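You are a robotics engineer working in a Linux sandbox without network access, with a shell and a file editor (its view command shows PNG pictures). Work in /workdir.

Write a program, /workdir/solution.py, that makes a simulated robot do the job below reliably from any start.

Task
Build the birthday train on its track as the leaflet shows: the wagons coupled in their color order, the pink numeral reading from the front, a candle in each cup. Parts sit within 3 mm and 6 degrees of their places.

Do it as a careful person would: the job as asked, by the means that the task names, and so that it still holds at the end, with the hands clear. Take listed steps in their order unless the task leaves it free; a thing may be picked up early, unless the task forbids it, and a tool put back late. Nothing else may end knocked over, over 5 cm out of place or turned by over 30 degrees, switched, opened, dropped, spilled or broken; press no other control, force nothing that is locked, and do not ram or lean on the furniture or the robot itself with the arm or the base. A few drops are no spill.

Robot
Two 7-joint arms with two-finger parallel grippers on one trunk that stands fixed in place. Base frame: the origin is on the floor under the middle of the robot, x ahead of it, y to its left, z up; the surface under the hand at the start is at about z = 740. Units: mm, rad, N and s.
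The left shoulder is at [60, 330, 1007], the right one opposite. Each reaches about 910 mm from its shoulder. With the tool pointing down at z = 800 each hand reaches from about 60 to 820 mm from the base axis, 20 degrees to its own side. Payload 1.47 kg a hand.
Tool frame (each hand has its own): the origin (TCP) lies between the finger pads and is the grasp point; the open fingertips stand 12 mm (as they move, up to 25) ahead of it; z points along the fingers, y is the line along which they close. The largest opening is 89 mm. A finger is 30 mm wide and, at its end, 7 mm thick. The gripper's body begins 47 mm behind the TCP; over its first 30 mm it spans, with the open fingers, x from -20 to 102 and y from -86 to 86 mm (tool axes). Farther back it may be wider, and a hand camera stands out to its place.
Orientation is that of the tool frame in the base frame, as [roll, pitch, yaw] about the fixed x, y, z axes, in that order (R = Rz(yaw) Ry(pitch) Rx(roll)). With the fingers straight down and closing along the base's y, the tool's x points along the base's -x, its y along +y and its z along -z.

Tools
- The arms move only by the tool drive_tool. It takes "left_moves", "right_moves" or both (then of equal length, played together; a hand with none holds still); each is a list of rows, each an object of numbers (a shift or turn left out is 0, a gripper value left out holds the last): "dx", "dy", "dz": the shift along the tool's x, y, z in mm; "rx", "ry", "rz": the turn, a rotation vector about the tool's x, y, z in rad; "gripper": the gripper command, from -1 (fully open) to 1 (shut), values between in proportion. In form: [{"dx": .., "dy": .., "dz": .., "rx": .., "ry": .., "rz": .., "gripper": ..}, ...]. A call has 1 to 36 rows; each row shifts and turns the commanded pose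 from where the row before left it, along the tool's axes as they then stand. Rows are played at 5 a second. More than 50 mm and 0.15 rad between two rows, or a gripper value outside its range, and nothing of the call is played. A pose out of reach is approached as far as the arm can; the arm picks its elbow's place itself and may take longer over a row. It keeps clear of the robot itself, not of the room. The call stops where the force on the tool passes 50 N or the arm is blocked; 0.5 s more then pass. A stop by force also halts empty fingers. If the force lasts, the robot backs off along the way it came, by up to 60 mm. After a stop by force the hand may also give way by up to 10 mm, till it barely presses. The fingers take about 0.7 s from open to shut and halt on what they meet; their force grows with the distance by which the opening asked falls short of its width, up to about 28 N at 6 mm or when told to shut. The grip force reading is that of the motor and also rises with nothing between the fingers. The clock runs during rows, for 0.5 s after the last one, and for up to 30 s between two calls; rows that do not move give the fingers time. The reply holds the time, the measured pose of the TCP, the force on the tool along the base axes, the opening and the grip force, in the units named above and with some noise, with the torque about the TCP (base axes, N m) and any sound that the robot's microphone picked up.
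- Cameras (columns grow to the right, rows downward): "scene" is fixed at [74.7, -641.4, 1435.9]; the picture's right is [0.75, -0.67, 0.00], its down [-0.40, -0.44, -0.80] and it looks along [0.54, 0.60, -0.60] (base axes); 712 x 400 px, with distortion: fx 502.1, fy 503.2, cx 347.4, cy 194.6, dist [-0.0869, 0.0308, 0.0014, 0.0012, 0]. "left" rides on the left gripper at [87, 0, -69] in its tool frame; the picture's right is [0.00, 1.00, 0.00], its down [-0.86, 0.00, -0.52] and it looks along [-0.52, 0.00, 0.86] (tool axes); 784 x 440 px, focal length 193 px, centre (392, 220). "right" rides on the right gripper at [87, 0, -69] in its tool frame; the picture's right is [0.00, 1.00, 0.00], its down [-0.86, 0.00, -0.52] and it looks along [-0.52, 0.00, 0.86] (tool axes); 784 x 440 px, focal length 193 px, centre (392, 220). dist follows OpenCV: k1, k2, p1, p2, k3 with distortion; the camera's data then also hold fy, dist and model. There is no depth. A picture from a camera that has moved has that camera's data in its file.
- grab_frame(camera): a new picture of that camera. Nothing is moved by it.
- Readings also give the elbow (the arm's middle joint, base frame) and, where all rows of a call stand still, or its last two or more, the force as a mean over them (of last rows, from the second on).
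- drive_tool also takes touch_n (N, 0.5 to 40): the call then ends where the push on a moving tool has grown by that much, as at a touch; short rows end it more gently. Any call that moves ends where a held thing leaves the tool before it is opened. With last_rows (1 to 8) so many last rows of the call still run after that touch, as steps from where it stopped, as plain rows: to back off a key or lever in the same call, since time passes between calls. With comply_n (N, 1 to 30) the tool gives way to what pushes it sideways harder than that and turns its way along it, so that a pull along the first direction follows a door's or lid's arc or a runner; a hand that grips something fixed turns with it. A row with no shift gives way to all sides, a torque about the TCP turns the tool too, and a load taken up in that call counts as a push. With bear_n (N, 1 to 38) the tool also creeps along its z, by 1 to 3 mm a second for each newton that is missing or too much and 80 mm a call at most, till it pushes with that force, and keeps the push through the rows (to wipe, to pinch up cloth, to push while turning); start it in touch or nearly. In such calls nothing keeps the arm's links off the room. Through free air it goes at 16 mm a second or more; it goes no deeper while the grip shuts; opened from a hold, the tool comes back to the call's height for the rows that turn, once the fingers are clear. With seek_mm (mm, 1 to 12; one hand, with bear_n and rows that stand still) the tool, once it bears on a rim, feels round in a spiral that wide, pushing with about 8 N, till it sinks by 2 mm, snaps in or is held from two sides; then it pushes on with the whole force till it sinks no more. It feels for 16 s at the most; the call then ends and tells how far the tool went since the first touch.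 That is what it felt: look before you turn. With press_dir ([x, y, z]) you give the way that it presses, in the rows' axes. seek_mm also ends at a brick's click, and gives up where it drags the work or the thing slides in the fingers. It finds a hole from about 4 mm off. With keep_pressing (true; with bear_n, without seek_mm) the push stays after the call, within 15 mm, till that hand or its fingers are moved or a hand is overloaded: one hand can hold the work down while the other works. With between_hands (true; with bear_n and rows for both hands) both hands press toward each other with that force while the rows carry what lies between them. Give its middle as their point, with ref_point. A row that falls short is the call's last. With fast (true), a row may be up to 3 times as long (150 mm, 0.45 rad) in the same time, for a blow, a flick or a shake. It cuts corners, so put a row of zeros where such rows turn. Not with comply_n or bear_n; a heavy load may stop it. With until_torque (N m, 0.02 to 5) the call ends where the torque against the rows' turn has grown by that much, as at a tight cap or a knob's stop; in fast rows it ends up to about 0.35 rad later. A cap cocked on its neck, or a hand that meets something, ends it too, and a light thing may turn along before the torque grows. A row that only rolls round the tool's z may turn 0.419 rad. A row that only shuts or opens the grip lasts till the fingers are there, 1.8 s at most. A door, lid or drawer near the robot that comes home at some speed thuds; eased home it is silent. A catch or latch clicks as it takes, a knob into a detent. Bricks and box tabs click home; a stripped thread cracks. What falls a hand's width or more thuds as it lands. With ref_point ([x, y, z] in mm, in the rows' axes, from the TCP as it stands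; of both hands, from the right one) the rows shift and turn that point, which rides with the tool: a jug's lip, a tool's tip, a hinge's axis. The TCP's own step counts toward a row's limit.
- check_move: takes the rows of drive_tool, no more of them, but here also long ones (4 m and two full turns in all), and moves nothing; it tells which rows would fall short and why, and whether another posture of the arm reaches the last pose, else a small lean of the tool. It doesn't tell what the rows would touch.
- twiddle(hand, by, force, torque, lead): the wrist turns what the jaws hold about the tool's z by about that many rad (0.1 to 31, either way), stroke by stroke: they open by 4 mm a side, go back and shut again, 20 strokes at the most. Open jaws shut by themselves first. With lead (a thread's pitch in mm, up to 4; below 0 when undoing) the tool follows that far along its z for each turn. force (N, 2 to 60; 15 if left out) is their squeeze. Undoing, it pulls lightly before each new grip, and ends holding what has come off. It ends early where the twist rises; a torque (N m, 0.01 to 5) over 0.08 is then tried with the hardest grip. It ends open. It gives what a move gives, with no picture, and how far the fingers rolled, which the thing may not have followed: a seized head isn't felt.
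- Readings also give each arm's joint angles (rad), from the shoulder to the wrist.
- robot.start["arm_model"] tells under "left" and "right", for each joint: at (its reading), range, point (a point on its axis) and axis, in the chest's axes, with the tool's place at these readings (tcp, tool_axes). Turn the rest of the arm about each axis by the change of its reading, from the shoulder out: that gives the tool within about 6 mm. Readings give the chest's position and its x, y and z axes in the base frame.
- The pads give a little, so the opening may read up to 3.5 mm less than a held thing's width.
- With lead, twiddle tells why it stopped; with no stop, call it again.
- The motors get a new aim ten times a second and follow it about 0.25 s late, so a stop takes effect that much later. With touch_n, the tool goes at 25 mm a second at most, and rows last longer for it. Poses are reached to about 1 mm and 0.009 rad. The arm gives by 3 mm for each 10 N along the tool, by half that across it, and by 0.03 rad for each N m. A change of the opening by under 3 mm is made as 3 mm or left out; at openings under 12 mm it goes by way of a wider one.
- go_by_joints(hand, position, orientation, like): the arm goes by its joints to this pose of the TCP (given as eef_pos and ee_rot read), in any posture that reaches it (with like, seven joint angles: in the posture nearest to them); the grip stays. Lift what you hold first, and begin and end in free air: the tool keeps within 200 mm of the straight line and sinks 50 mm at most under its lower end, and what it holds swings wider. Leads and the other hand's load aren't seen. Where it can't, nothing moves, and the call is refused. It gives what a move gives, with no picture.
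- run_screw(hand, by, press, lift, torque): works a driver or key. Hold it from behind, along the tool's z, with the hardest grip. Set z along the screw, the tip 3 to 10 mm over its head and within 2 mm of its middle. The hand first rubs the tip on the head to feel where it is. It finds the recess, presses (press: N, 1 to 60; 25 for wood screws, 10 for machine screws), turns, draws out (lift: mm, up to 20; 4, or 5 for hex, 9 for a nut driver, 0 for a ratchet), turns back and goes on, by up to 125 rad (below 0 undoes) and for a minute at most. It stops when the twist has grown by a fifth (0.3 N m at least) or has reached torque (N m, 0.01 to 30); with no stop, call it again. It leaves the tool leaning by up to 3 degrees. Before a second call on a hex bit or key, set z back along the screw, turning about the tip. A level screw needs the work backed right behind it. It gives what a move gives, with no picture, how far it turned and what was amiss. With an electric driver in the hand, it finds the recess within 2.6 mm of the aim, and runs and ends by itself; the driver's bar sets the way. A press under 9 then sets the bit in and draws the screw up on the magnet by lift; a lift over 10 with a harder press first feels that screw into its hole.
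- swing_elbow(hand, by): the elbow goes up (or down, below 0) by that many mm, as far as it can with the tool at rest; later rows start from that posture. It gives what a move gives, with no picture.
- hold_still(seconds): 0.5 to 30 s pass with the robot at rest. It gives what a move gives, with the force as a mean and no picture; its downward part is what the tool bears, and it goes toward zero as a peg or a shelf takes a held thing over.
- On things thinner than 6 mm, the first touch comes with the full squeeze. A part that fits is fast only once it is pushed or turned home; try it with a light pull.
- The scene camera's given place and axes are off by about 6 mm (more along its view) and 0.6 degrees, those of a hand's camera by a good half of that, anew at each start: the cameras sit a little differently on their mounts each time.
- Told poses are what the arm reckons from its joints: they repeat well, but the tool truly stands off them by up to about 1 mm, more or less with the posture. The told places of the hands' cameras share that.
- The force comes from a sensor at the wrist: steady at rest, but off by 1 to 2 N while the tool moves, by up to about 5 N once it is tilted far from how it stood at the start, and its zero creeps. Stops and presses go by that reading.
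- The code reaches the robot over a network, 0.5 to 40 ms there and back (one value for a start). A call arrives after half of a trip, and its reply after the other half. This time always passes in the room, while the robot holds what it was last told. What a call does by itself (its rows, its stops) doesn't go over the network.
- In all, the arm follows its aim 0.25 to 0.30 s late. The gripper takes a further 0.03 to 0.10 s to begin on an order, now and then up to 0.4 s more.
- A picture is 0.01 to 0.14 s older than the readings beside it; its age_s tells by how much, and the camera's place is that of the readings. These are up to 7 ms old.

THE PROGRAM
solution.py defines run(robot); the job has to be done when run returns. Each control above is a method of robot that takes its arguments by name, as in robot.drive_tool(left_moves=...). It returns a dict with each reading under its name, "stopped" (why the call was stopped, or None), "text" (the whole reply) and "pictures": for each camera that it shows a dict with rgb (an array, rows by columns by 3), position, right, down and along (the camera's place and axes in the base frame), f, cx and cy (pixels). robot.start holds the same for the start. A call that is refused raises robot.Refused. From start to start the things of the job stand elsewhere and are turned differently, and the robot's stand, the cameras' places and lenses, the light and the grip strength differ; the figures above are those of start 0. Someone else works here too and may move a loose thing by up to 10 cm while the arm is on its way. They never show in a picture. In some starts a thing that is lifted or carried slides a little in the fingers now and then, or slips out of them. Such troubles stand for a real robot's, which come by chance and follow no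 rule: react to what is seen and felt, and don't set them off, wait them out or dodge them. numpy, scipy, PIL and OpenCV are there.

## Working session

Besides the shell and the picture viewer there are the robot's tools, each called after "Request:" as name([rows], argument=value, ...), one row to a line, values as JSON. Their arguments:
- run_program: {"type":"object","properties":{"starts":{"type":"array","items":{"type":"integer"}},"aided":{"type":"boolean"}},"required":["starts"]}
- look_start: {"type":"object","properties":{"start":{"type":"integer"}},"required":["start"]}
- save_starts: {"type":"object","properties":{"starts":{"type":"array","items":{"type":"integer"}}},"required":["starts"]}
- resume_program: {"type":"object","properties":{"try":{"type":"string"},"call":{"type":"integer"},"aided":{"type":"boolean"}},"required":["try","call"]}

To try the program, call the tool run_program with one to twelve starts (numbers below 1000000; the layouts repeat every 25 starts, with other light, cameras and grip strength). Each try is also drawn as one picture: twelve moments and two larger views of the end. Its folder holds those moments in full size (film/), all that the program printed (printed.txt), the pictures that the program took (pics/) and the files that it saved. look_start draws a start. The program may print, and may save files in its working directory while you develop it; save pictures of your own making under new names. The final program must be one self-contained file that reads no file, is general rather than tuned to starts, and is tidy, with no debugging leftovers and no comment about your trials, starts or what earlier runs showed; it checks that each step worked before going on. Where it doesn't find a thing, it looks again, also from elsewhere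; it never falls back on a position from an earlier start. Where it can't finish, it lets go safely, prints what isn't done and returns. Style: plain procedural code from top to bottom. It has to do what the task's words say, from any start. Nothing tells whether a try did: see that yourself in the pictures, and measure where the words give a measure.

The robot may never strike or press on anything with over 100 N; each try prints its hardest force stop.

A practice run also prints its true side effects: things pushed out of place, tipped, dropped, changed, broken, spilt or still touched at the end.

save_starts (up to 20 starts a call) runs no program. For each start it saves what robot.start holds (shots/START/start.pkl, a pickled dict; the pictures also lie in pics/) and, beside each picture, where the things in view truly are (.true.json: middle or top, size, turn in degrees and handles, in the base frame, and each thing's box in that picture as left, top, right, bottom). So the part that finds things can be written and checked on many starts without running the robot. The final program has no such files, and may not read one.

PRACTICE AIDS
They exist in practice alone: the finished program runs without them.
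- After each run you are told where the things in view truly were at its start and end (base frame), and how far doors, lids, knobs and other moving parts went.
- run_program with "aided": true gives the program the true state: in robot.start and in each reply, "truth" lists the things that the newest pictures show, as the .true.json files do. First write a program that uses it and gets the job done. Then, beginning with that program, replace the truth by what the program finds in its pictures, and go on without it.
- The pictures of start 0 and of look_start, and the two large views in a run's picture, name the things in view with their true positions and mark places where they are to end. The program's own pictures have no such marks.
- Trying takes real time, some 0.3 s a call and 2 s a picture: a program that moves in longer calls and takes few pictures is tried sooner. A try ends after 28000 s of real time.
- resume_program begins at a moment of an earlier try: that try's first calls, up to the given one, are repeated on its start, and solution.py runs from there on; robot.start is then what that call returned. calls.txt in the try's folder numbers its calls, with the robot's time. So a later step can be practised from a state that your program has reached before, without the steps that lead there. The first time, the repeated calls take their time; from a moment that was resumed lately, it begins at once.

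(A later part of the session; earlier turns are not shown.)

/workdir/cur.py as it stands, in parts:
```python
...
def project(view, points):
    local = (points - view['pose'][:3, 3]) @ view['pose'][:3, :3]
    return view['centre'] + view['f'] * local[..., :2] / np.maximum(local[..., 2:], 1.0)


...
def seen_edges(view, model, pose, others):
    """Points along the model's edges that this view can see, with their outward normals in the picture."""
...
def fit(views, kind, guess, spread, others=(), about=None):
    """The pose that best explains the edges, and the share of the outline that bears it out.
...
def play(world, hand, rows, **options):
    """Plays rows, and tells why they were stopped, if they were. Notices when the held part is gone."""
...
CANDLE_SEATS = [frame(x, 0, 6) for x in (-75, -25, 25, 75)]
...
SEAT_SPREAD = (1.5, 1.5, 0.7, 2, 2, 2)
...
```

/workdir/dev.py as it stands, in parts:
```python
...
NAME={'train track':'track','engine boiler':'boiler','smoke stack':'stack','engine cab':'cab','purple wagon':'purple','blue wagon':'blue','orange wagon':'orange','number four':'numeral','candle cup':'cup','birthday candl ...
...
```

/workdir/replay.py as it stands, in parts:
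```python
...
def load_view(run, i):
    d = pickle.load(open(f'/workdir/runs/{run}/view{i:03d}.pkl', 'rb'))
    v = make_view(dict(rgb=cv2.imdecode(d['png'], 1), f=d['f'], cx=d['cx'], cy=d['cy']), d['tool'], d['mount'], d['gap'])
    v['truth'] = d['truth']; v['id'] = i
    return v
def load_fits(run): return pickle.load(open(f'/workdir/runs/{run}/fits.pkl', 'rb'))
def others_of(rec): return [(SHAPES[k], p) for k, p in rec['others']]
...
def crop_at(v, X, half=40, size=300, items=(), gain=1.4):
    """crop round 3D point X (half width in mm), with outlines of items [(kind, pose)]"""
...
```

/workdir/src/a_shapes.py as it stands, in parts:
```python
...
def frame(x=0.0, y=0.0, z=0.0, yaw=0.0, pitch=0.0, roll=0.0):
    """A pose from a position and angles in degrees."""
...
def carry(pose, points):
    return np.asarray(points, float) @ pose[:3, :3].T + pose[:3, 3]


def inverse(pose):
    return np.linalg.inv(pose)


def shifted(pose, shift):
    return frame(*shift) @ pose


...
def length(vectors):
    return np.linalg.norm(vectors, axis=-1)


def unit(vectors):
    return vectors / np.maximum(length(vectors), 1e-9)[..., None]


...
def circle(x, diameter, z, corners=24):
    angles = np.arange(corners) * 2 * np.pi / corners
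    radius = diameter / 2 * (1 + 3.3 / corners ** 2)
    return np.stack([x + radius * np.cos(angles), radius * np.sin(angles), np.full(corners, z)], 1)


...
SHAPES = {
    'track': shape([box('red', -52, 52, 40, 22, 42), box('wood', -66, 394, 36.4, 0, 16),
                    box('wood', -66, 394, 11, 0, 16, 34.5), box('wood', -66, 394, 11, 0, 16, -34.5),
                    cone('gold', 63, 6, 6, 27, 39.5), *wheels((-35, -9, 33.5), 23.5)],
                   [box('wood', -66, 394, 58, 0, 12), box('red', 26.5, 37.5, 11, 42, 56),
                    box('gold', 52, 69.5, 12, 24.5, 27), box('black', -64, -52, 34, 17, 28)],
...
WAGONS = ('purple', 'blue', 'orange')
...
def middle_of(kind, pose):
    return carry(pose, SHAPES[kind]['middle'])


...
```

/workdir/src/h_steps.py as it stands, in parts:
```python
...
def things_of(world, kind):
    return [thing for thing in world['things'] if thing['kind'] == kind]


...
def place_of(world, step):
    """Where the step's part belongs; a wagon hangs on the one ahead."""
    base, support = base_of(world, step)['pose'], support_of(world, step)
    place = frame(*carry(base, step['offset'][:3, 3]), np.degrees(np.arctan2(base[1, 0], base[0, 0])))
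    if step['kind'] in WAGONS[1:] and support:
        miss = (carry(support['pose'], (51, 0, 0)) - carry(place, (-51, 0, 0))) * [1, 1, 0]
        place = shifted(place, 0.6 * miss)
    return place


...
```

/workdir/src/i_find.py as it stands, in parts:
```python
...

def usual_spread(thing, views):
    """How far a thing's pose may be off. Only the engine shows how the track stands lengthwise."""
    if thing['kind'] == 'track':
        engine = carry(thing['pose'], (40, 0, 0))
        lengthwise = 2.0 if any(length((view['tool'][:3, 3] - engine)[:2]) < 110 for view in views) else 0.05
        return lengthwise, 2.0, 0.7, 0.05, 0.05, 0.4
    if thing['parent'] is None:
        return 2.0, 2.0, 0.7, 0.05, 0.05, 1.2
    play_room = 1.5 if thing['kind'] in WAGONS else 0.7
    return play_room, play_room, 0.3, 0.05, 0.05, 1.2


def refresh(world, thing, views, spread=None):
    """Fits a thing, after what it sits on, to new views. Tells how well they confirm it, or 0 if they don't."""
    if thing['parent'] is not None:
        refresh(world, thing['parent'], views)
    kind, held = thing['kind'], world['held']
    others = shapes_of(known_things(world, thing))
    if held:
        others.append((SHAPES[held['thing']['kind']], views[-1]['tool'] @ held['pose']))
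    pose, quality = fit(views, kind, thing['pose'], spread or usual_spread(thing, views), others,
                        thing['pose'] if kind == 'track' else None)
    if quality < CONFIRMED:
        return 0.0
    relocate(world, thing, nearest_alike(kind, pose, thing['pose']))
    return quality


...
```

View /workdir/runs/018_start11/film.png

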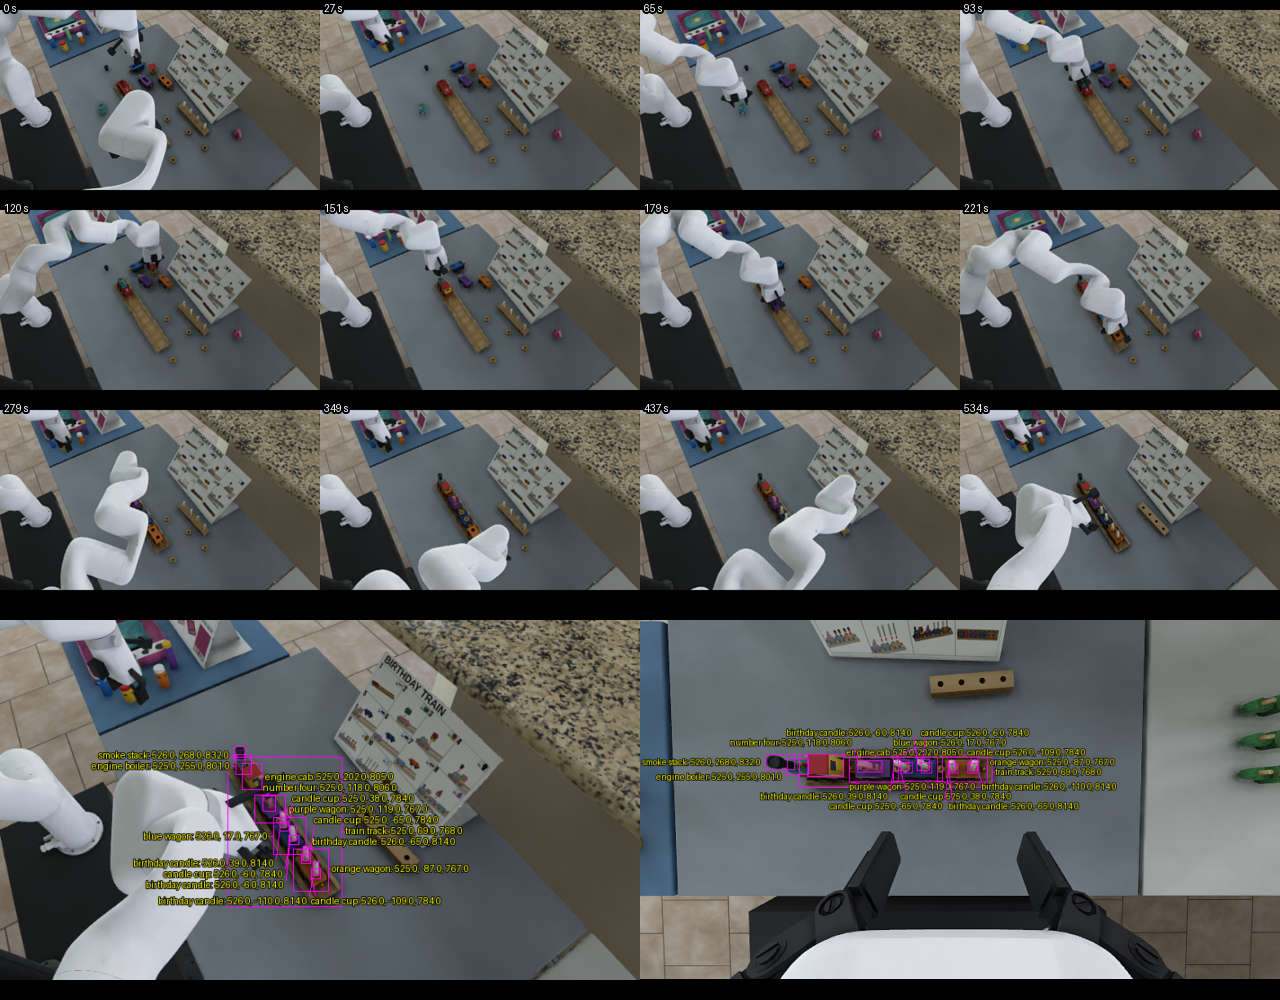

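```bash
cd /workdir && a=$(grep -n "work_on ========== purple" runs/018_start22/trace.txt | cut -d: -f1); b=$(grep -n "work_on ========== numeral" runs/018_start22/trace.txt | cut -d: -f1); sed -n "$a,${b}p" runs/018_start22/trace.txt | grep -E "work_on|fit|touch|plan_|sits|let_go|seat|rows 0\." | cut -c1-175; grep calibrate runs/018_start22/trace.txt
```

```text
  179.9 work_on ========== purple wagon
  179.9   plan_transfer purple left final=True w40 take(675.2 162.0 783.5 | y-86.4 p-0.0 r-180.0) give(524.2 20.8 795.9 | y-83.9 p0.0 r180.0) [0.3s]
  184.5     fit65 purple v[27] q0.93 (674.0 162.7 738.5 | y-86.4 p-0.0 r0.0) moved(-1.3 0.6 0.1) 0.0deg TRUE err(-0.1 0.8 -1.5) yaw -87.0
  184.5     fit66 purple v[27] q0.93 (674.0 162.6 738.6 | y-86.4 p-0.0 r0.0) moved(0.0 -0.0 0.0) 0.0deg TRUE err(-0.1 0.8 -1.5) yaw -87.0
  184.5     fit67 purple v[27] q0.86 (674.0 162.6 738.6 | y93.5 p0.0 r-0.0) moved(0.0 -0.0 0.0) 0.1deg TRUE err(0.0 -1.5 -1.5) yaw -87.0
  188.0    #109 left 9 rows {'touch_n': 5} -> [674.  162.5 782.4] gap 65.7 F [-0.2  0.1 -0.5] 
  188.0     fit68 purple v[28] q0.88 (674.0 162.9 738.7 | y-86.3 p-0.0 r0.0) moved(0.0 0.2 0.2) 0.0deg TRUE err(-0.1 1.0 -1.3) yaw -87.0
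  188.0     fit69 purple v[27, 28] q0.89 (674.0 162.6 738.9 | y-86.3 p-0.0 r0.0) moved(0.0 -0.3 0.2) 0.0deg TRUE err(-0.1 0.7 -1.2) yaw -87.0
  189.9 seat 
  194.9     fit70 track v[29] q0.63 (511.2 133.6 739.0 | y-83.8 p0.0 r0.0) moved(-0.8 -0.5 0.2) 0.1deg TRUE err(0.0 -2.4 -29.0) yaw -84.0
  194.9     fit71 purple v[29] q0.83 (523.6 21.2 776.5 | y-84.1 p0.1 r-0.1) moved(-0.0 0.1 0.2) 0.2deg TRUE err(-0.5 1.3 -0.6) yaw -84.0
  194.9     fit72 purple v[29] q0.84 (523.6 21.0 776.6 | y-84.1 p0.0 r-0.2) moved(-0.1 -0.1 4.3) 0.2deg TRUE err(-0.5 1.2 -0.4) yaw -84.0
  194.9     fit73 purple v[29] q0.84 (523.6 20.9 776.8 | y-84.1 p-0.0 r-0.3) moved(-0.0 -0.3 0.5) 0.2deg TRUE err(-0.5 1.0 -0.3) yaw -84.0
  196.0     fit74 track v[30] q0.64 (511.5 133.5 739.2 | y-83.9 p0.0 r0.0) moved(0.2 -0.1 0.1) 0.1deg TRUE err(0.1 -2.5 -28.9) yaw -84.0
  196.0     fit75 purple v[30] q0.87 (523.3 19.6 767.5 | y-84.1 p0.1 r-0.2) moved(-0.0 -0.1 0.1) 0.1deg TRUE err(0.2 0.8 -0.6) yaw -84.0
  196.0     fit76 purple v[30] q0.87 (523.3 19.4 767.7 | y-84.1 p-0.0 r-0.3) moved(-0.0 -0.4 4.3) 0.2deg TRUE err(0.2 0.6 -0.4) yaw -84.0
  196.0     fit77 purple v[30] q0.84 (523.3 19.3 767.8 | y-84.0 p-0.1 r-0.3) moved(0.0 -0.5 0.5) 0.3deg TRUE err(0.2 0.4 -0.2) yaw -84.0
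  200.1    #117 left 12 rows {'touch_n': 3} -> [524.   20.7 796.9] gap 39.9 F [0.  0.7 0.1] stopped in row 12 (left hand): the force on the tool changed by as much as was aske
  200.1 let_go 
  202.6     fit78 track v[31] q0.65 (511.8 131.7 738.9 | y-83.9 p0.0 r0.0) moved(0.4 -1.8 -0.3) 0.0deg TRUE err(0.4 -4.3 -29.2) yaw -84.0
  202.6     fit79 purple v[31] q0.92 (523.9 20.0 751.5 | y-84.0 p0.4 r-0.8) moved(-0.1 1.6 0.7) 0.9deg TRUE err(-0.0 0.1 -0.6) yaw -84.0
  202.6   sits_right True [1.7 0.9] [0.1s]
  202.6 work_on ========== blue wagon
  202.6   plan_transfer blue left final=True w40 take(675.6 343.9 783.0 | y-92.7 p-0.0 r-180.0) give(534.7 -82.1 795.9 | y-83.9 p0.0 r180.0) [0.3s]
  208.2     fit80 blue v[32] q0.90 (674.8 343.3 738.5 | y-92.6 p-0.0 r0.0) moved(-0.8 -0.5 0.6) 0.1deg TRUE err(-0.2 1.5 -1.6) yaw -93.0
  208.2     fit81 blue v[32] q0.92 (674.8 343.3 738.6 | y-92.6 p-0.0 r0.0) moved(-0.0 -0.0 0.1) 0.0deg TRUE err(-0.2 1.5 -1.5) yaw -93.0
  208.2     fit82 blue v[32] q0.82 (674.8 343.3 738.6 | y87.4 p0.0 r-0.0) moved(-0.0 -0.0 0.1) 0.0deg TRUE err(-0.3 -0.8 -1.5) yaw -93.0
  211.8    #126 left 9 rows {'touch_n': 5} -> [674.5 343.5 783.3] gap 66.1 F [ 0.1  0.7 -0.3] 
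  211.8     fit83 blue v[33] q0.84 (674.8 343.4 738.5 | y-92.5 p-0.0 r0.0) moved(-0.0 0.0 -0.0) 0.1deg TRUE err(-0.2 1.5 -1.6) yaw -93.0
  211.8     fit84 blue v[32, 33] q0.87 (674.8 343.3 738.5 | y-92.6 p-0.0 r0.0) moved(0.0 -0.0 0.0) 0.0deg TRUE err(-0.2 1.5 -1.6) yaw -93.0
  213.7 seat 
  221.2     fit85 track v[34] q0.69 (511.8 131.7 739.0 | y-83.9 p0.0 r0.0) moved(-0.1 -0.0 0.1) 0.1deg TRUE err(0.2 -4.3 -29.0) yaw -84.0
  221.2     fit86 purple v[34] q0.86 (523.6 19.3 751.7 | y-83.9 p0.4 r-0.8) moved(-0.1 -0.7 0.0) 0.1deg TRUE err(-0.3 -0.6 -0.4) yaw -84.0
  221.2     fit87 blue v[34] q0.86 (535.2 -82.3 777.1 | y-83.9 p0.1 r0.3) moved(-0.1 0.2 0.2) 0.2deg TRUE err(0.0 0.8 -1.0) yaw -84.0
  221.2     fit88 blue v[34] q0.86 (535.2 -82.4 777.2 | y-83.9 p0.1 r0.2) moved(-0.1 0.2 4.3) 0.2deg TRUE err(0.0 0.7 -0.9) yaw -84.0
  221.2     fit89 blue v[34] q0.85 (535.2 -82.3 777.2 | y-83.9 p0.1 r0.2) moved(-0.1 0.2 0.3) 0.2deg TRUE err(0.0 0.8 -0.9) yaw -84.0
  222.5     fit90 track v[35] q0.78 (511.5 131.7 739.2 | y-83.9 p0.0 r0.0) moved(-0.3 -0.0 0.2) 0.1deg TRUE err(0.1 -4.4 -28.8) yaw -84.0
  222.5     fit91 purple v[35] q0.85 (523.6 19.1 751.9 | y-83.9 p0.4 r-0.8) moved(0.1 -0.2 -0.0) 0.1deg TRUE err(-0.3 -0.8 -0.2) yaw -84.0
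  222.5     fit92 blue v[35] q0.86 (534.9 -82.1 766.5 | y-83.9 p0.1 r0.1) moved(0.0 -0.1 0.1) 0.1deg TRUE err(-0.3 1.0 -1.6) yaw -84.0
  222.5     fit93 blue v[35] q0.84 (534.8 -82.4 766.7 | y-83.9 p-0.1 r-0.1) moved(0.0 -0.3 4.3) 0.4deg TRUE err(-0.3 0.8 -1.3) yaw -84.0
  222.5     fit94 blue v[35] q0.85 (534.9 -82.5 766.8 | y-83.9 p-0.1 r-0.1) moved(0.0 -0.5 0.5) 0.4deg TRUE err(-0.2 0.7 -1.2) yaw -84.0
  225.3    #134 left 12 rows {'touch_n': 3} -> [534.8 -82.  805.9] gap 39.9 F [-0.6  0.3 -0.9] stopped in row 5 (left hand): the force on the tool changed by as much as was as
  230.3    #137 left 12 rows {'touch_n': 3} -> [534.2 -82.1 796.8] gap 39.9 F [ 0.4  0.6 -0.1] stopped in row 12 (left hand): the force on the tool changed by as much as was a
  230.3 let_go 
  232.8     fit95 track v[36] q0.75 (511.6 131.7 739.2 | y-83.9 p0.0 r0.0) moved(0.1 0.0 -0.0) 0.0deg TRUE err(0.1 -4.4 -28.9) yaw -84.0
  232.8     fit96 blue v[36] q0.85 (534.6 -82.8 751.7 | y-83.9 p-0.1 r0.4) moved(0.2 -0.2 0.6) 0.5deg TRUE err(0.4 0.4 -0.4) yaw -84.0
  232.8   sits_right True [0.6 0.5] [0.1s]
  232.8 work_on ========== orange wagon
  232.8   plan_transfer orange left final=True w40 take(758.1 194.8 786.0 | y-97.2 p-10.0 r-180.0) give(545.8 -187.9 797.1 | y-83.9 p-10.0 r180.0) [0.3s]
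  239.7     fit97 orange v[37] q0.94 (757.8 197.9 739.3 | y-97.0 p-0.0 r0.0) moved(-0.7 -0.5 -0.7) 0.2deg TRUE err(-0.1 0.0 -0.8) yaw -97.0
  239.7     fit98 orange v[37] q0.92 (757.8 198.0 739.0 | y-97.0 p-0.0 r-0.0) moved(0.0 0.1 -0.3) 0.0deg TRUE err(-0.0 0.1 -1.0) yaw -97.0
  239.7     fit99 orange v[37] q0.82 (757.8 198.0 739.1 | y82.9 p-0.0 r0.0) moved(0.0 0.1 -0.2) 0.1deg TRUE err(-0.3 -2.1 -1.0) yaw -97.0
  243.2    #147 left 9 rows {'touch_n': 5} -> [757.5 193.6 785.4] gap 66.5 F [0.  0.6 0.1] 
  243.2     fit100 orange v[38] q0.85 (757.9 198.1 739.2 | y-96.8 p-0.0 r0.0) moved(0.1 0.2 -0.1) 0.2deg TRUE err(0.0 0.3 -0.9) yaw -97.0
  243.2     fit101 orange v[37, 38] q0.90 (757.8 198.1 739.1 | y-96.9 p-0.0 r-0.0) moved(-0.0 -0.0 -0.0) 0.1deg TRUE err(-0.0 0.2 -1.0) yaw -97.0
  245.1 seat 
  252.2     fit102 track v[39] q0.73 (511.1 131.7 739.2 | y-83.9 p0.0 r0.0) moved(-0.4 -0.0 -0.0) 0.0deg TRUE err(-0.3 -4.4 -28.9) yaw -84.0
  252.2     fit103 blue v[39] q0.83 (534.4 -83.6 751.7 | y-84.0 p-0.1 r0.4) moved(0.1 -0.8 -0.0) 0.1deg TRUE err(0.2 -0.5 -0.4) yaw -84.0
  252.2     fit104 orange v[39] q0.88 (545.5 -185.3 777.8 | y-83.7 p0.1 r0.3) moved(0.0 0.1 0.2) 0.3deg TRUE err(0.4 0.8 -0.3) yaw -84.0
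  252.2     fit105 orange v[39] q0.88 (545.5 -185.4 778.0 | y-83.7 p0.0 r0.2) moved(0.0 -0.0 4.4) 0.2deg TRUE err(0.4 0.7 -0.1) yaw -84.0
  252.2     fit106 orange v[39] q0.86 (545.5 -185.5 778.0 | y-83.7 p-0.1 r0.1) moved(-0.0 -0.1 0.5) 0.2deg TRUE err(0.4 0.7 -0.0) yaw -84.0
  253.4     fit107 track v[40] q0.77 (510.9 131.6 739.0 | y-83.8 p0.0 r0.0) moved(-0.3 -0.0 -0.1) 0.1deg TRUE err(-0.4 -4.4 -29.0) yaw -84.0
  253.4     fit108 blue v[40] q0.76 (534.5 -83.3 751.6 | y-84.0 p-0.1 r0.4) moved(0.2 0.4 0.0) 0.0deg TRUE err(0.3 -0.1 -0.5) yaw -84.0
  253.4     fit109 orange v[40] q0.88 (545.3 -185.0 767.5 | y-83.6 p0.1 r0.3) moved(0.0 -0.1 0.1) 0.1deg TRUE err(0.1 1.1 -0.5) yaw -84.0
  253.4     fit110 orange v[40] q0.87 (545.3 -185.1 767.7 | y-83.6 p-0.1 r0.3) moved(0.0 -0.2 4.3) 0.2deg TRUE err(0.1 1.1 -0.3) yaw -84.0
  253.4     fit111 orange v[40] q0.88 (545.3 -185.2 767.8 | y-83.7 p-0.0 r0.2) moved(0.0 -0.3 0.3) 0.2deg TRUE err(0.1 1.0 -0.3) yaw -84.0
  257.3    #155 left 12 rows {'touch_n': 3} -> [ 546.2 -189.5  797.6] gap 39.9 F [0.  0.5 0.2] stopped in row 11 (left hand): the force on the tool changed by as much as was a
  257.3 let_go 
  259.9     fit112 track v[41] q0.95 (511.0 131.7 739.0 | y-83.9 p0.0 r0.0) moved(0.2 0.0 0.0) 0.0deg TRUE err(-0.4 -4.4 -29.0) yaw -84.0
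  259.9     fit113 orange v[41] q0.89 (545.3 -185.4 751.7 | y-83.7 p0.2 r-0.4) moved(0.2 -0.7 0.8) 0.5deg TRUE err(-0.7 0.7 -0.4) yaw -84.0
  259.9   sits_right True [1.1 0.5] [0.1s]
  259.9 work_on ========== numeral
   21.1   calibrate q0.99 (89.1 -3.1 -68.8 | y90.2 p0.1 r-31.0) [0.3s]
   40.0   calibrate q0.98 (88.0 -2.0 -73.2 | y90.4 p-0.1 r-31.0) [0.5s]
```

```bash
cd /workdir && export OMP_NUM_THREADS=1 && cat > /tmp/t1.py <<'E'
import sys; sys.path.insert(0,'/workdir')
from replay import *
run='018_start22'; F=load_fits(run); ims=[]
for n in (70,78):
    f=F[n]; v=load_view(run,f['views'][0]); p=f['result'][0]
    im=cv2.resize(np.clip(v['rgb'][:,:,::-1]*1.3,0,255).astype(np.uint8),None,fx=3,fy=3,interpolation=cv2.INTER_CUBIC)
    pts=seen_edges(v,SHAPES['track'],p,others_of(f))[0]
    for q in project(v,pts)*3+1: cv2.circle(im,tuple(np.rint(q).astype(int)),1,(0,255,0),-1)
    ims.append(im[:,780:1580])
cv2.imwrite('/workdir/view/t1.png',cv2.resize(np.hstack(ims),None,fx=.85,fy=.85,interpolation=cv2.INTER_AREA))
E
python3 /tmp/t1.py; for s in 3 11 22 4 21; do echo $s; grep -E "search0 track" -A1 runs/018_start$s/trace.txt | tail -1 | cut -c1-120; grep -E "fit[0-9]+ track" runs/018_start$s/trace.txt | sed -E 's/.*track (v\[[^]]*\]).*TRUE err\(([^ ]+) ([^ ]+) .*/\1:\3/' | tr -d ' ' | awk '!s[$0]++' | (head -14; echo ...; tail -2) | tr '\n' ' '; echo; done
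```

```text
3
   40.5         0.86 (535.4 163.9 740.1 | y-90.2 p0.0 r0.0) TRUE err(-0.2 -1.1 -27.9) yaw -90.0
v[10]:-1.1 v[11]:-0.8 v[12]:-1.2 v[15]:-0.6 v[16]:-1.0 v[17]:-0.8 v[20]:-1.2 v[21]:-1.4 v[22]:-1.3 v[25]:-1.0 v[26]:-1.6 v[27]:-3.4 v[30]:-3.4 v[31]:-3.4 ... 
11
   40.3         0.80 (525.2 233.1 740.4 | y-89.9 p-0.0 r0.0) TRUE err(0.5 -0.9 -27.5) yaw -90.0
v[10]:-1.0 v[11]:-0.7 v[12]:-1.2 v[13]:-1.0 v[16]:-1.1 v[17]:-0.9 v[18]:-0.8 v[21]:-1.7 v[22]:-1.6 v[23]:-1.5 v[26]:-1.6 v[27]:-1.5 v[28]:-3.3 v[31]:-3.3 ... 
22
   40.0         0.82 (512.6 135.0 740.5 | y-83.9 p-0.0 r-0.0) TRUE err(1.0 -1.1 -27.4) yaw -84.0
v[10]:-0.9 v[11]:-1.0 v[12]:-1.1 v[14,15,16]:-1.1 v[19]:-1.4 v[20]:-1.3 v[21]:-1.5 v[24]:-1.8 v[25]:-1.6 v[26]:-1.9 v[29]:-2.4 v[30]:-2.5 v[31]:-4.3 v[34]:-4.3 ... 
4
   39.3         0.85 (549.1 265.7 740.1 | y-98.9 p-0.0 r0.0) TRUE err(-0.6 -0.3 -27.8) yaw -99.0
v[10]:-0.0 v[11]:-0.1 v[12]:-0.1 v[15]:0.2 v[16]:0.1 v[17]:0.4 v[20]:-0.3 v[21]:-0.4 v[22]:0.2 v[25]:-0.5 v[26]:-0.5 v[27]:0.4 v[30]:0.4 v[31]:0.4 ... 
21
   39.9         0.88 (544.9 205.4 739.6 | y-91.7 p0.0 r-0.0) TRUE err(-0.9 -0.5 -28.5) yaw -92.0
v[10]:-0.1 v[11]:-0.1 v[12]:-0.1 v[15]:0.1 v[16]:0.1 v[17]:0.3 v[20]:0.2 v[21]:0.6 v[22]:0.3 v[25]:0.1 v[26]:-0.2 v[27]:0.2 v[30]:0.2 v[31]:0.2 ... 
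```

View /workdir/view/t1.png

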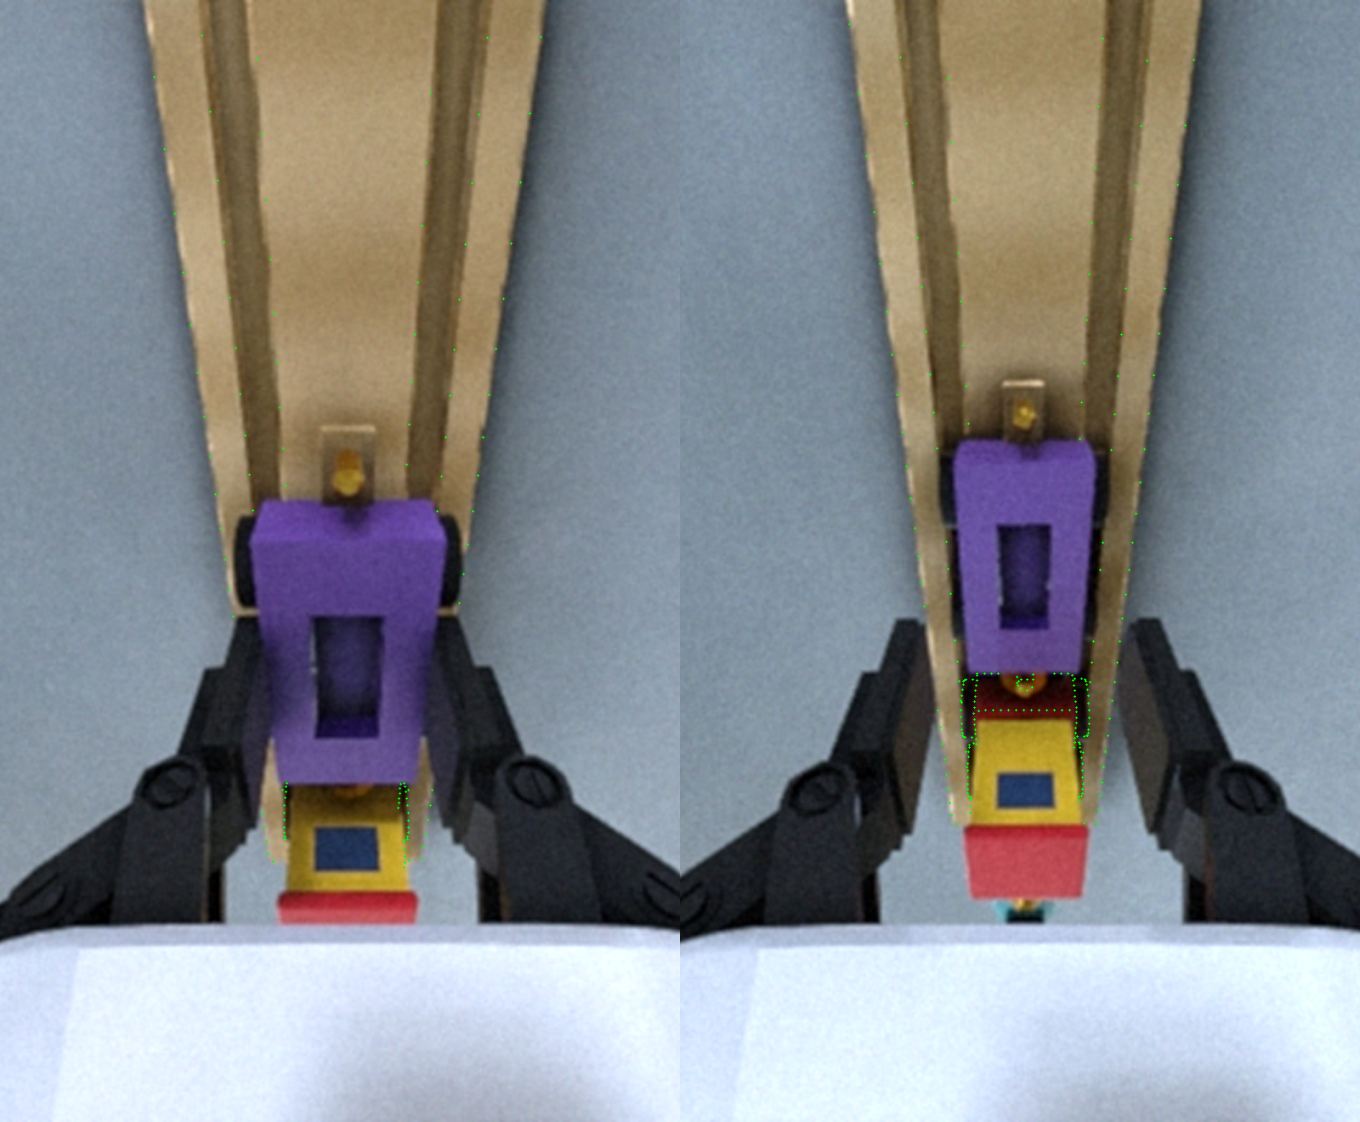

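```bash
cd /workdir && export OMP_NUM_THREADS=1 && cat > /tmp/t2.py <<'E'
import sys; sys.path.insert(0,'/workdir')
from replay import *
for run in sorted(os.path.basename(r) for r in glob.glob('/workdir/runs/018_start*')):
    F=load_fits(run); ref=F[0]['result'][0][1]; out=[]
    single=[f['result'][0] for f in F if f['kind']=='track' and 'guess' in f and len(f['views'])==1]
    out.append('boiler %+.1f cab %+.1f'%tuple((inverse(ref)@single[i])[0,3] for i in (1,4)))
    groups={}
    for f in F:
        if 'guess' in f and len(f['views'])==3 and f['kind'] in ('track',*WAGONS): groups.setdefault(tuple(f['views']),{}).setdefault(f['kind'],f)
    for g in list(groups)[-2:]:
        vs=[load_view(run,i) for i in g]; f=groups[g]['track']
        oth=[(m,shifted(p,ref[:3,3]-f['guess'][:3,3])) for m,p in others_of(f)]
        p,q=fit(vs,'track',ref,(2,2,.7,.05,.05,.4),oth,ref); s='x%.0f track %+.1f'%((inverse(ref)@vs[1]['tool'])[0,3],(inverse(ref)@p)[0,3])
        T={NAME.get(t['name']):t for v in vs for t in v['truth']}
        for i,k in enumerate(WAGONS):
            if k in groups[g]:
                w=groups[g][k]; wp=fit(vs,k,w['result'][0],SEAT_SPREAD,others_of(w))[0]
                s+=' %s %+.1f(%+.1f)'%(k[0],(inverse(p)@wp)[0,3]-114-102*i,(np.array(T[k]['centre'])-T['track']['centre'])@ref[:3,0]+51.1-102*i)
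        out.append(s)
    print(run[9:],' | '.join(out))
E
python3 /tmp/t2.py
```

```text
11 boiler -0.2 cab +0.2 | x52 track +0.1 p +1.2(+1.1) | x267 track +0.8 b +1.3(+1.1) o +1.4(+3.1)
15 boiler -0.8 cab -1.3 | x48 track -0.3 p -0.3(+0.9) | x267 track -1.9 b +0.5(+0.3) o +0.5(-0.3)
16 boiler -0.5 cab +0.5 | x50 track -1.8 p +0.2(+0.1) | x265 track -0.4 b +0.5(+0.1) o +0.2(+0.2)
18 boiler +0.0 cab -0.6 | x52 track +0.3 p +0.0(+0.0) | x268 track -0.7 b -0.1(-0.7) o -0.5(-0.5)
20 boiler +0.1 cab -0.9 | x48 track +0.0 p -0.4(+0.1) | x266 track -0.0 b +0.1(-0.9) o -0.2(-0.9)
21 boiler -0.5 cab -0.7 | x48 track -0.1 p -0.4(+0.1) | x268 track -0.8 b -0.1(+0.1) o -0.3(-0.8)
22 boiler -0.1 cab +0.2 | x52 track -0.1 p +1.9(+1.8) | x266 track -0.1 b +2.5(+3.4) o +3.4(+4.0)
3 boiler -0.2 cab -0.1 | x50 track -0.0 p +1.2(+1.1) | x267 track +1.6 b +1.6(+2.1) o +0.7(+2.1)
4 boiler -0.4 cab -0.6 | x49 track -0.3 p +0.5(+1.5) | x267 track -0.9 b +1.5(+0.6) o -0.0(-0.2)
6 boiler -0.2 cab -0.9 | x48 track +0.3 p -0.7(+1.1) | x267 track +0.3 b -1.0(-0.9) o -1.5(+0.1)
7 boiler +0.7 cab -0.3 | x49 track +0.4 p -0.3(-0.1) | x267 track -0.7 b +0.5(+0.5) o +1.1(+1.0)
9 boiler -0.4 cab +0.2 | x49 track -0.1 p +0.5(+0.9) | x267 track +0.6 b -0.7(+0.2) o -1.4(-0.6)
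```

```bash
cd /workdir && export OMP_NUM_THREADS=1 && cat > /tmp/t3.py <<'E'
import sys; sys.path.insert(0,'/workdir')
from replay import *
R=[]
for run in sorted(os.path.basename(r) for r in glob.glob('/workdir/runs/01[78]_start*')):
    F=load_fits(run); ref=F[0]['result'][0][1]; out=[]
    groups={}
    for f in F:
        if 'guess' in f and len(f['views'])==3: groups.setdefault(tuple(f['views']),{}).setdefault(f['kind'],f)
    g=[g for g in groups if 'cab' in groups[g] and 'track' in groups[g] and 'boiler' in groups[g] and groups[g]['cab']['guess'][2,3]>770]
    if not g: continue
    g=g[-1]; vs=[load_view(run,i) for i in g]; f=groups[g]['track']
    oth=[(m,shifted(p,ref[:3,3]-f['guess'][:3,3])) for m,p in others_of(f)]
    p,q=fit(vs,'track',ref,(2,2,.7,.05,.05,.4),oth,ref); row=[(inverse(ref)@p)[0,3]]
    for k,x in (('boiler',-19.6),('cab',32)):
        w=groups[g][k]; wp=fit(vs,k,w['result'][0],SEAT_SPREAD,others_of(w))[0]; row.append((inverse(ref)@wp)[0,3]-x)
    T={NAME.get(t['name']):t for v in vs for t in v['truth']}
    tru=np.mean([(np.array(T[k]['centre'])-ref[:3,3])@ref[:3,0]-x for k,x in (('track',164),('boiler',-22.3),('cab',32),('stack',-35.3))])
    single=[f['result'][0] for f in F if f['kind']=='track' and 'guess' in f and len(f['views'])==1]
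    R.append([-tru,*(np.array(row)-tru),(inverse(ref)@single[1])[0,3]-tru]); print(run,np.round(R[-1],1))
R=np.array(R); print('survey, 3view track, boiler, cab, boiler-time\n',R.mean(0).round(2),R.std(0).round(2))
E
python3 /tmp/t3.py
```

```text
017_start1 [-0.7 -0.4  0.6 -0.6 -0.1]
017_start10 [ 0.2 -0.1  0.5  0.1  0.2]
017_start12 [-0.  -0.   0.4 -0.4  0.4]
017_start13 [-0.5 -0.1  0.6 -0.7  0. ]
017_start14 [-0.5 -0.9 -0.2 -1.4 -1.1]
017_start17 [-0.6 -0.5  1.  -0.5 -0.7]
017_start19 [-0.8 -0.3 -0.  -0.7 -0.6]
017_start23 [-0.8 -0.8  0.1  0.1 -0.1]
017_start24 [-1.6 -0.8  0.4 -1.8 -0.8]
017_start3 [-0.2 -0.3  0.4 -0.7 -0.3]
018_start11 [-0.   0.1  1.  -0.1 -0.2]
018_start15 [ 0.4  0.1  0.5 -0.5 -0.4]
018_start16 [ 0.  -1.8 -0.6 -2.1 -0.5]
018_start18 [-0.3 -0.   0.4 -0.3 -0.3]
018_start20 [-0.1 -0.1  0.7 -0.7 -0. ]
018_start21 [-0.3 -0.3  0.2 -0.8 -0.7]
018_start22 [-0.6 -0.7  0.5 -0.3 -0.7]
018_start3 [-0.1 -0.1  1.1 -0.1 -0.3]
018_start4 [-0.3 -0.6 -0.  -0.7 -0.7]
018_start6 [0.3 0.6 0.9 0.4 0.1]
018_start7 [-0.1  0.3  1.4  0.1  0.6]
018_start9 [-0.3 -0.3  0.5 -0.8 -0.6]
survey, 3view track, boiler, cab, boiler-time
 [-0.31 -0.32  0.47 -0.57 -0.31] [0.44 0.49 0.46 0.59 0.41]
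```

```bash
cd /workdir && export OMP_NUM_THREADS=1 && python3 - <<'E'
def sub(p,a,b):
    s=open(p).read(); assert a in s,(p,a); open(p,'w').write(s.replace(a,b))
sub('src/i_find.py','''def usual_spread(thing, views):
    """How far a thing's pose may be off. Only the engine shows how the track stands lengthwise."""
    if thing['kind'] == 'track':
        engine = carry(thing['pose'], (40, 0, 0))
        lengthwise = 2.0 if any(length((view['tool'][:3, 3] - engine)[:2]) < 110 for view in views) else 0.05
        return lengthwise, 2.0, 0.7, 0.05, 0.05, 0.4
''','''def usual_spread(world, thing, views):
    """How far a thing's pose may be off.

    How the track stands lengthwise shows only at the chassis: from close by while its rear is bare, or from all sides.
    """
    if thing['kind'] == 'track':
        near = sum(length((view['tool'] - thing['pose'])[:2, 3]) < 130 for view in views)
        shown = near >= (3 if things_of(world, 'cab')[0]['step'] else 1)
        return 2.0 if shown else 0.02, 2.0, 0.7, 0.05, 0.05, 0.4
''')
sub('src/i_find.py',"usual_spread(thing, views), others","usual_spread(world, thing, views), others")
sub('src/h_steps.py','''    """Where the step's part belongs; a wagon hangs on the one ahead."""''','''    """Where the step's part belongs. A wagon follows the pin ahead sideways, and lengthwise only beyond its play."""''')
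sub('src/h_steps.py','''        miss = (carry(support['pose'], (51, 0, 0)) - carry(place, (-51, 0, 0))) * [1, 1, 0]
        place = shifted(place, 0.6 * miss)
''','''        along, across, _ = carry(inverse(place) @ support['pose'], (51, 0, 0)) + [51, 0, 0]
        place = place @ frame(along - np.clip(along, -1.2, 1.2), 0.6 * across)
''')
E
grep -n "search12\|search1[0-9]" runs/018_start22/trace.txt | head -3; python3 tapstat.py 018 boiler | head -40
```

```text
start11 cam   0 (-19.6 0.7 42) (-19.3 0.3 42) (-19.1 0.6 41) (-20.3 0.7 42) (-19.5 -0.3 41) (-19.8 1.3 42) (-19.6 0.4 42) (-18.7 0.6 35) ... 
start15 cam  -0 (-19.1 0.3 42) (-19.0 0.6 35) ... 
start16 cam 180 (-19.2 0.6 34) ... 
start18 cam  -0 (-20.1 0.6 43) (-19.7 0.8 43) (-19.1 0.8 42) (-20.6 0.1 43) (-19.8 -0.2 34) ... 
start20 cam 180 (-19.1 0.5 34) ... 
start21 cam  -0 (-19.6 0.6 34) ... 
start22 cam-180 (-19.3 0.5 42) (-19.4 0.4 42) (-19.7 0.0 34) ... 
start3 cam  -0 (-19.6 0.6 43) (-19.9 0.3 42) (-18.7 0.3 34) ... 
start4 cam  -0 (-20.1 0.2 34) ... 
start6 cam  -0 (-19.5 0.2 35) ... 
start7 cam-180 (-20.1 0.4 42) (-19.9 0.6 34) ... 
start9 cam  -0 (-19.3 0.4 34) ... 
```

```bash
cd /workdir && a=$(grep -n "work_on ========== candle 2" runs/018_start18/trace.txt | cut -d: -f1); b=$(grep -n "work_on ========== candle 3" runs/018_start18/trace.txt | cut -d: -f1); sed -n "$a,${b}p" runs/018_start18/trace.txt | grep -E "work_on|fit[0-9]* c|touch|plan_|sits|let_go|seat|rows [01]\." | cut -c1-150
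```

```text
  364.0 work_on ========== candle 2
  364.0   plan_transfer candle right final=True w12 take(736.8 -188.3 811.6 | y-100.1 p10.0 r-180.0) give(500.9 -9.2 846.1 | y-86.4 p10.0 r180.0) [0.3
  373.0    #249 right 1 rows 0.14414414414414412 -> [ 736.9 -188.4  856.8] gap 37.4 F [-0.3 -0.1  0.3] 
  373.0     fit206 candle v[68] q0.89 (737.2 -184.9 745.5 | y-100.1 p-1.5 r-0.3) moved(0.3 1.5 -0.0) 1.5deg TRUE err(0.6 1.9 -0.0) yaw -100.0
  376.3    #252 right 9 rows {'touch_n': 5} -> [ 737.2 -185.2  812.5] gap 37.4 F [-0.3 -0.5 -0.1] 
  376.3     fit208 candle v[69] q0.74 (738.4 -182.0 745.6 | y-100.0 p-1.5 r-0.3) moved(1.1 3.0 -0.0) 0.1deg TRUE err(1.7 4.9 0.1) yaw -100.0
  376.3     fit210 candle v[68, 69] q0.88 (738.1 -181.5 745.7 | y-100.0 p-1.5 r-0.3) moved(-0.2 0.8 -0.0) 0.0deg TRUE err(1.5 5.4 0.2) yaw -100.0
  378.5    #255 right 1 rows 1.0 -> [ 738.3 -182.2  812.3] gap 12.1 F [-0.2 -0.6  0.7] 
  378.5 seat 
  384.0     fit213 cup v[70] q0.67 (500.5 -7.6 774.8 | y-86.4 p0.9 r0.0) moved(0.0 -0.1 0.0) 0.1deg TRUE err(-0.5 -0.8 0.8) yaw -73.0
  384.0     fit214 candle v[70] q0.67 (501.3 -6.7 811.7 | y-86.5 p-0.2 r0.0) moved(0.4 -0.1 -0.0) 0.3deg TRUE err(-0.8 5.5 1.2) yaw -87.0
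  384.0     fit215 candle v[70] q0.83 (501.2 -8.8 808.0 | y-86.5 p-2.5 r-0.3) moved(0.2 -2.3 0.4) 2.4deg TRUE err(-0.8 4.7 -2.5) yaw -87.0
  384.0     fit216 candle v[70] q0.92 (501.1 -13.7 814.0 | y-86.5 p-6.5 r-0.6) moved(0.2 -7.2 2.3) 6.4deg TRUE err(-0.7 2.3 3.2) yaw -87.0
  385.1     fit219 cup v[71] q0.59 (501.2 -8.1 775.0 | y-86.3 p0.9 r0.0) moved(0.1 -0.1 0.0) 0.0deg TRUE err(0.2 -1.2 1.0) yaw -73.0
  385.1     fit220 candle v[71] q0.76 (500.8 -7.6 801.2 | y-86.4 p-0.0 r-0.2) moved(-0.0 -0.0 0.0) 0.0deg TRUE err(-0.1 4.4 -3.3) yaw -87.0
  385.1     fit221 candle v[71] q0.75 (500.7 -7.5 801.1 | y-86.4 p0.1 r-0.2) moved(-0.1 0.0 3.9) 0.1deg TRUE err(-0.1 4.4 -3.4) yaw -87.0
  385.1     fit222 candle v[71] q0.85 (500.7 -11.2 805.3 | y-86.4 p-2.6 r-0.5) moved(-0.1 -3.7 4.1) 2.7deg TRUE err(-0.1 2.4 0.8) yaw -87.0
  388.2    #261 right 15 rows {'touch_n': 3} -> [501.8 -11.1 860.7] gap 12.1 F [-0.3 -0.5  0.5] stopped in row 7 (right hand): the force on the tool c
  389.8    #262 right 10 rows {'touch_n': 8} -> [502.3 -11.1 860.7] gap 12.1 F [-0.5 -0.5  0.8] stopped in row 5 (right hand): the force on the tool c
  393.5    #265 right 15 rows {'touch_n': 3} -> [501.8 -11.1 861. ] gap 12.1 F [-0.3 -0.3  0.2] stopped in row 7 (right hand): the force on the tool c
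  395.1    #266 right 10 rows {'touch_n': 8} -> [501.8 -11.  860.9] gap 12.1 F [-0.2 -0.6  0.5] stopped in row 5 (right hand): the force on the tool c
  398.8    #269 right 15 rows {'touch_n': 3} -> [501.4 -11.6 860.4] gap 12.1 F [-0.1 -0.7  0.4] stopped in row 7 (right hand): the force on the tool c
  400.4    #270 right 9 rows {'touch_n': 8} -> [502.1 -11.5 860.7] gap 12.1 F [-0.4 -0.9  0.9] stopped in row 5 (right hand): the force on the tool ch
  404.4    #273 right 15 rows {'touch_n': 3} -> [501.1 -10.7 860.9] gap 12.1 F [-0.5 -0.6  0.8] stopped in row 8 (right hand): the force on the tool c
  405.9    #274 right 10 rows {'touch_n': 8} -> [501.8 -10.7 860.9] gap 12.1 F [-0.1 -0.8  1. ] stopped in row 5 (right hand): the force on the tool c
  409.6    #277 right 15 rows {'touch_n': 3} -> [500.8 -11.1 860.7] gap 12.1 F [-0.2 -0.2  1. ] stopped in row 7 (right hand): the force on the tool c
  411.2    #278 right 10 rows {'touch_n': 8} -> [501.3 -11.3 860.7] gap 12.1 F [-0.4 -0.8  1.4] stopped in row 5 (right hand): the force on the tool c
  415.0    #281 right 15 rows {'touch_n': 3} -> [501.6 -11.5 860.6] gap 12.1 F [-0.8 -0.3  1.1] stopped in row 7 (right hand): the force on the tool c
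  416.6    #282 right 10 rows {'touch_n': 8} -> [502.  -11.6 860.6] gap 12.1 F [-0.6 -0.7  1.3] stopped in row 6 (right hand): the force on the tool c
  418.4     fit225 cup v[72] q0.49 (502.2 -7.7 775.1 | y-86.3 p0.9 r0.0) moved(0.9 0.5 0.1) 0.0deg TRUE err(0.2 -1.8 1.1) yaw -70.0
  418.4     fit226 candle v[72] q0.82 (501.4 -8.5 800.8 | y-86.3 p-0.3 r-0.1) moved(0.1 -0.2 -0.0) 0.1deg TRUE err(0.4 4.7 -2.7) yaw -87.0
  418.4     fit227 candle v[72] q0.81 (501.4 -8.4 800.5 | y-86.3 p-0.2 r-0.0) moved(0.1 -0.0 3.7) 0.1deg TRUE err(0.4 4.7 -3.0) yaw -87.0
  418.4     fit228 candle v[72] q0.89 (501.4 -11.7 804.3 | y-86.3 p-2.5 r-0.3) moved(0.2 -3.3 3.5) 2.3deg TRUE err(0.5 2.8 0.8) yaw -87.0
  421.7    #287 right 15 rows {'touch_n': 3} -> [502.7 -10.4 860.8] gap 12.1 F [-0.1 -0.7  1.1] stopped in row 8 (right hand): the force on the tool c
  423.3    #288 right 10 rows {'touch_n': 8} -> [503.  -10.4 860.8] gap 12.1 F [-0.7 -0.8  1.5] stopped in row 6 (right hand): the force on the tool c
  427.2    #291 right 15 rows {'touch_n': 3} -> [501.9 -11.7 860.8] gap 12.1 F [ 0.  -0.6  0.7] stopped in row 8 (right hand): the force on the tool c
  428.8    #292 right 10 rows {'touch_n': 8} -> [502.8 -11.6 860.7] gap 12.1 F [ 0.  -0.6  0.6] stopped in row 5 (right hand): the force on the tool c
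  434.1    #295 right 15 rows {'touch_n': 3} -> [502.   -9.  847.1] gap 12.1 F [-0.1 -0.2  0.7] 
  434.1 let_go 
  435.1    #296 right 1 rows 0.527027027027027 -> [501.9  -9.1 847. ] gap 20.7 F [-0.3 -0.4  0.7] 
  436.6     fit231 cup v[73] q0.71 (502.0 -8.5 775.2 | y-86.0 p0.9 r0.0) moved(-0.0 -0.6 -0.1) 0.0deg TRUE err(0.0 -0.7 1.2) yaw -69.0
  436.6     fit232 candle v[73] q1.00 (501.7 -9.1 780.2 | y-86.1 p0.7 r-0.4) moved(-0.3 -0.5 -0.0) 0.8deg TRUE err(0.0 -1.5 1.7) yaw -87.0
  436.6   sits_right True [0.9 0.8] [0.1s]
  436.6 work_on ========== candle 3
```

```bash
cd /workdir && export OMP_NUM_THREADS=1 && cat > /tmp/c2.py <<'E'
import sys; sys.path.insert(0,'/workdir')
from replay import *
R=[]; ims=[]
for run in sorted(os.path.basename(r) for r in glob.glob('/workdir/runs/018_start*')):
    F=load_fits(run); survey=[f for f in F if f['kind']=='rack'][0]['result'][0][1]
    for n,f in enumerate(F):
        if f['kind']=='candle' and 'guess' in f and len(f['views'])==2:
            vs=[load_view(run,i) for i in f['views']]; p=f['result'][0]
            t=min((t for t in vs[0]['truth'] if t['name']=='birthday candle'),key=lambda t:length(middle_of('candle',p)-t['centre']))
            rack=F[n-1]['result'][0]; ax=unit(vs[0]['tool'][:3,0]*[1,1,0]); ay=vs[0]['tool'][:3,1]
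            def seat(r): return min((middle_of('candle',r@s) for s in CANDLE_SEATS),key=lambda m:length(m-t['centre']))-t['centre']
            e=middle_of('candle',p)-t['centre']
            R.append([e@ax,e@ay,seat(rack)@ax,seat(rack)@ay,seat(survey)@ax,seat(survey)@ay,t['tilt'],abs(ax@rack[:3,0])])
            if run.endswith('t18') and len(ims)<4 and n>190:
                for v in vs: ims.append(crop_at(v,carry(p,(0,0,20)),55,380,[('candle',p),('rack',rack)],1.1))
R=np.array(R); np.set_printoptions(suppress=True); print('candle xy, rack xy, survey xy, tilt, alongness\n',R.mean(0).round(2),'\n',R.std(0).round(2),'\n',abs(R).max(0).round(1))
cv2.imwrite('/workdir/view/c2.png',np.hstack(ims))
E
python3 /tmp/c2.py
```

```text
candle xy, rack xy, survey xy, tilt, alongness
 [ 0.12  0.18 -0.17  0.23 -0.41  0.21  0.    0.42] 
 [1.1  0.62 0.53 0.69 0.59 0.58 0.   0.32] 
 [5.6 1.8 1.5 2.7 1.4 1.5 0.  1. ]
```

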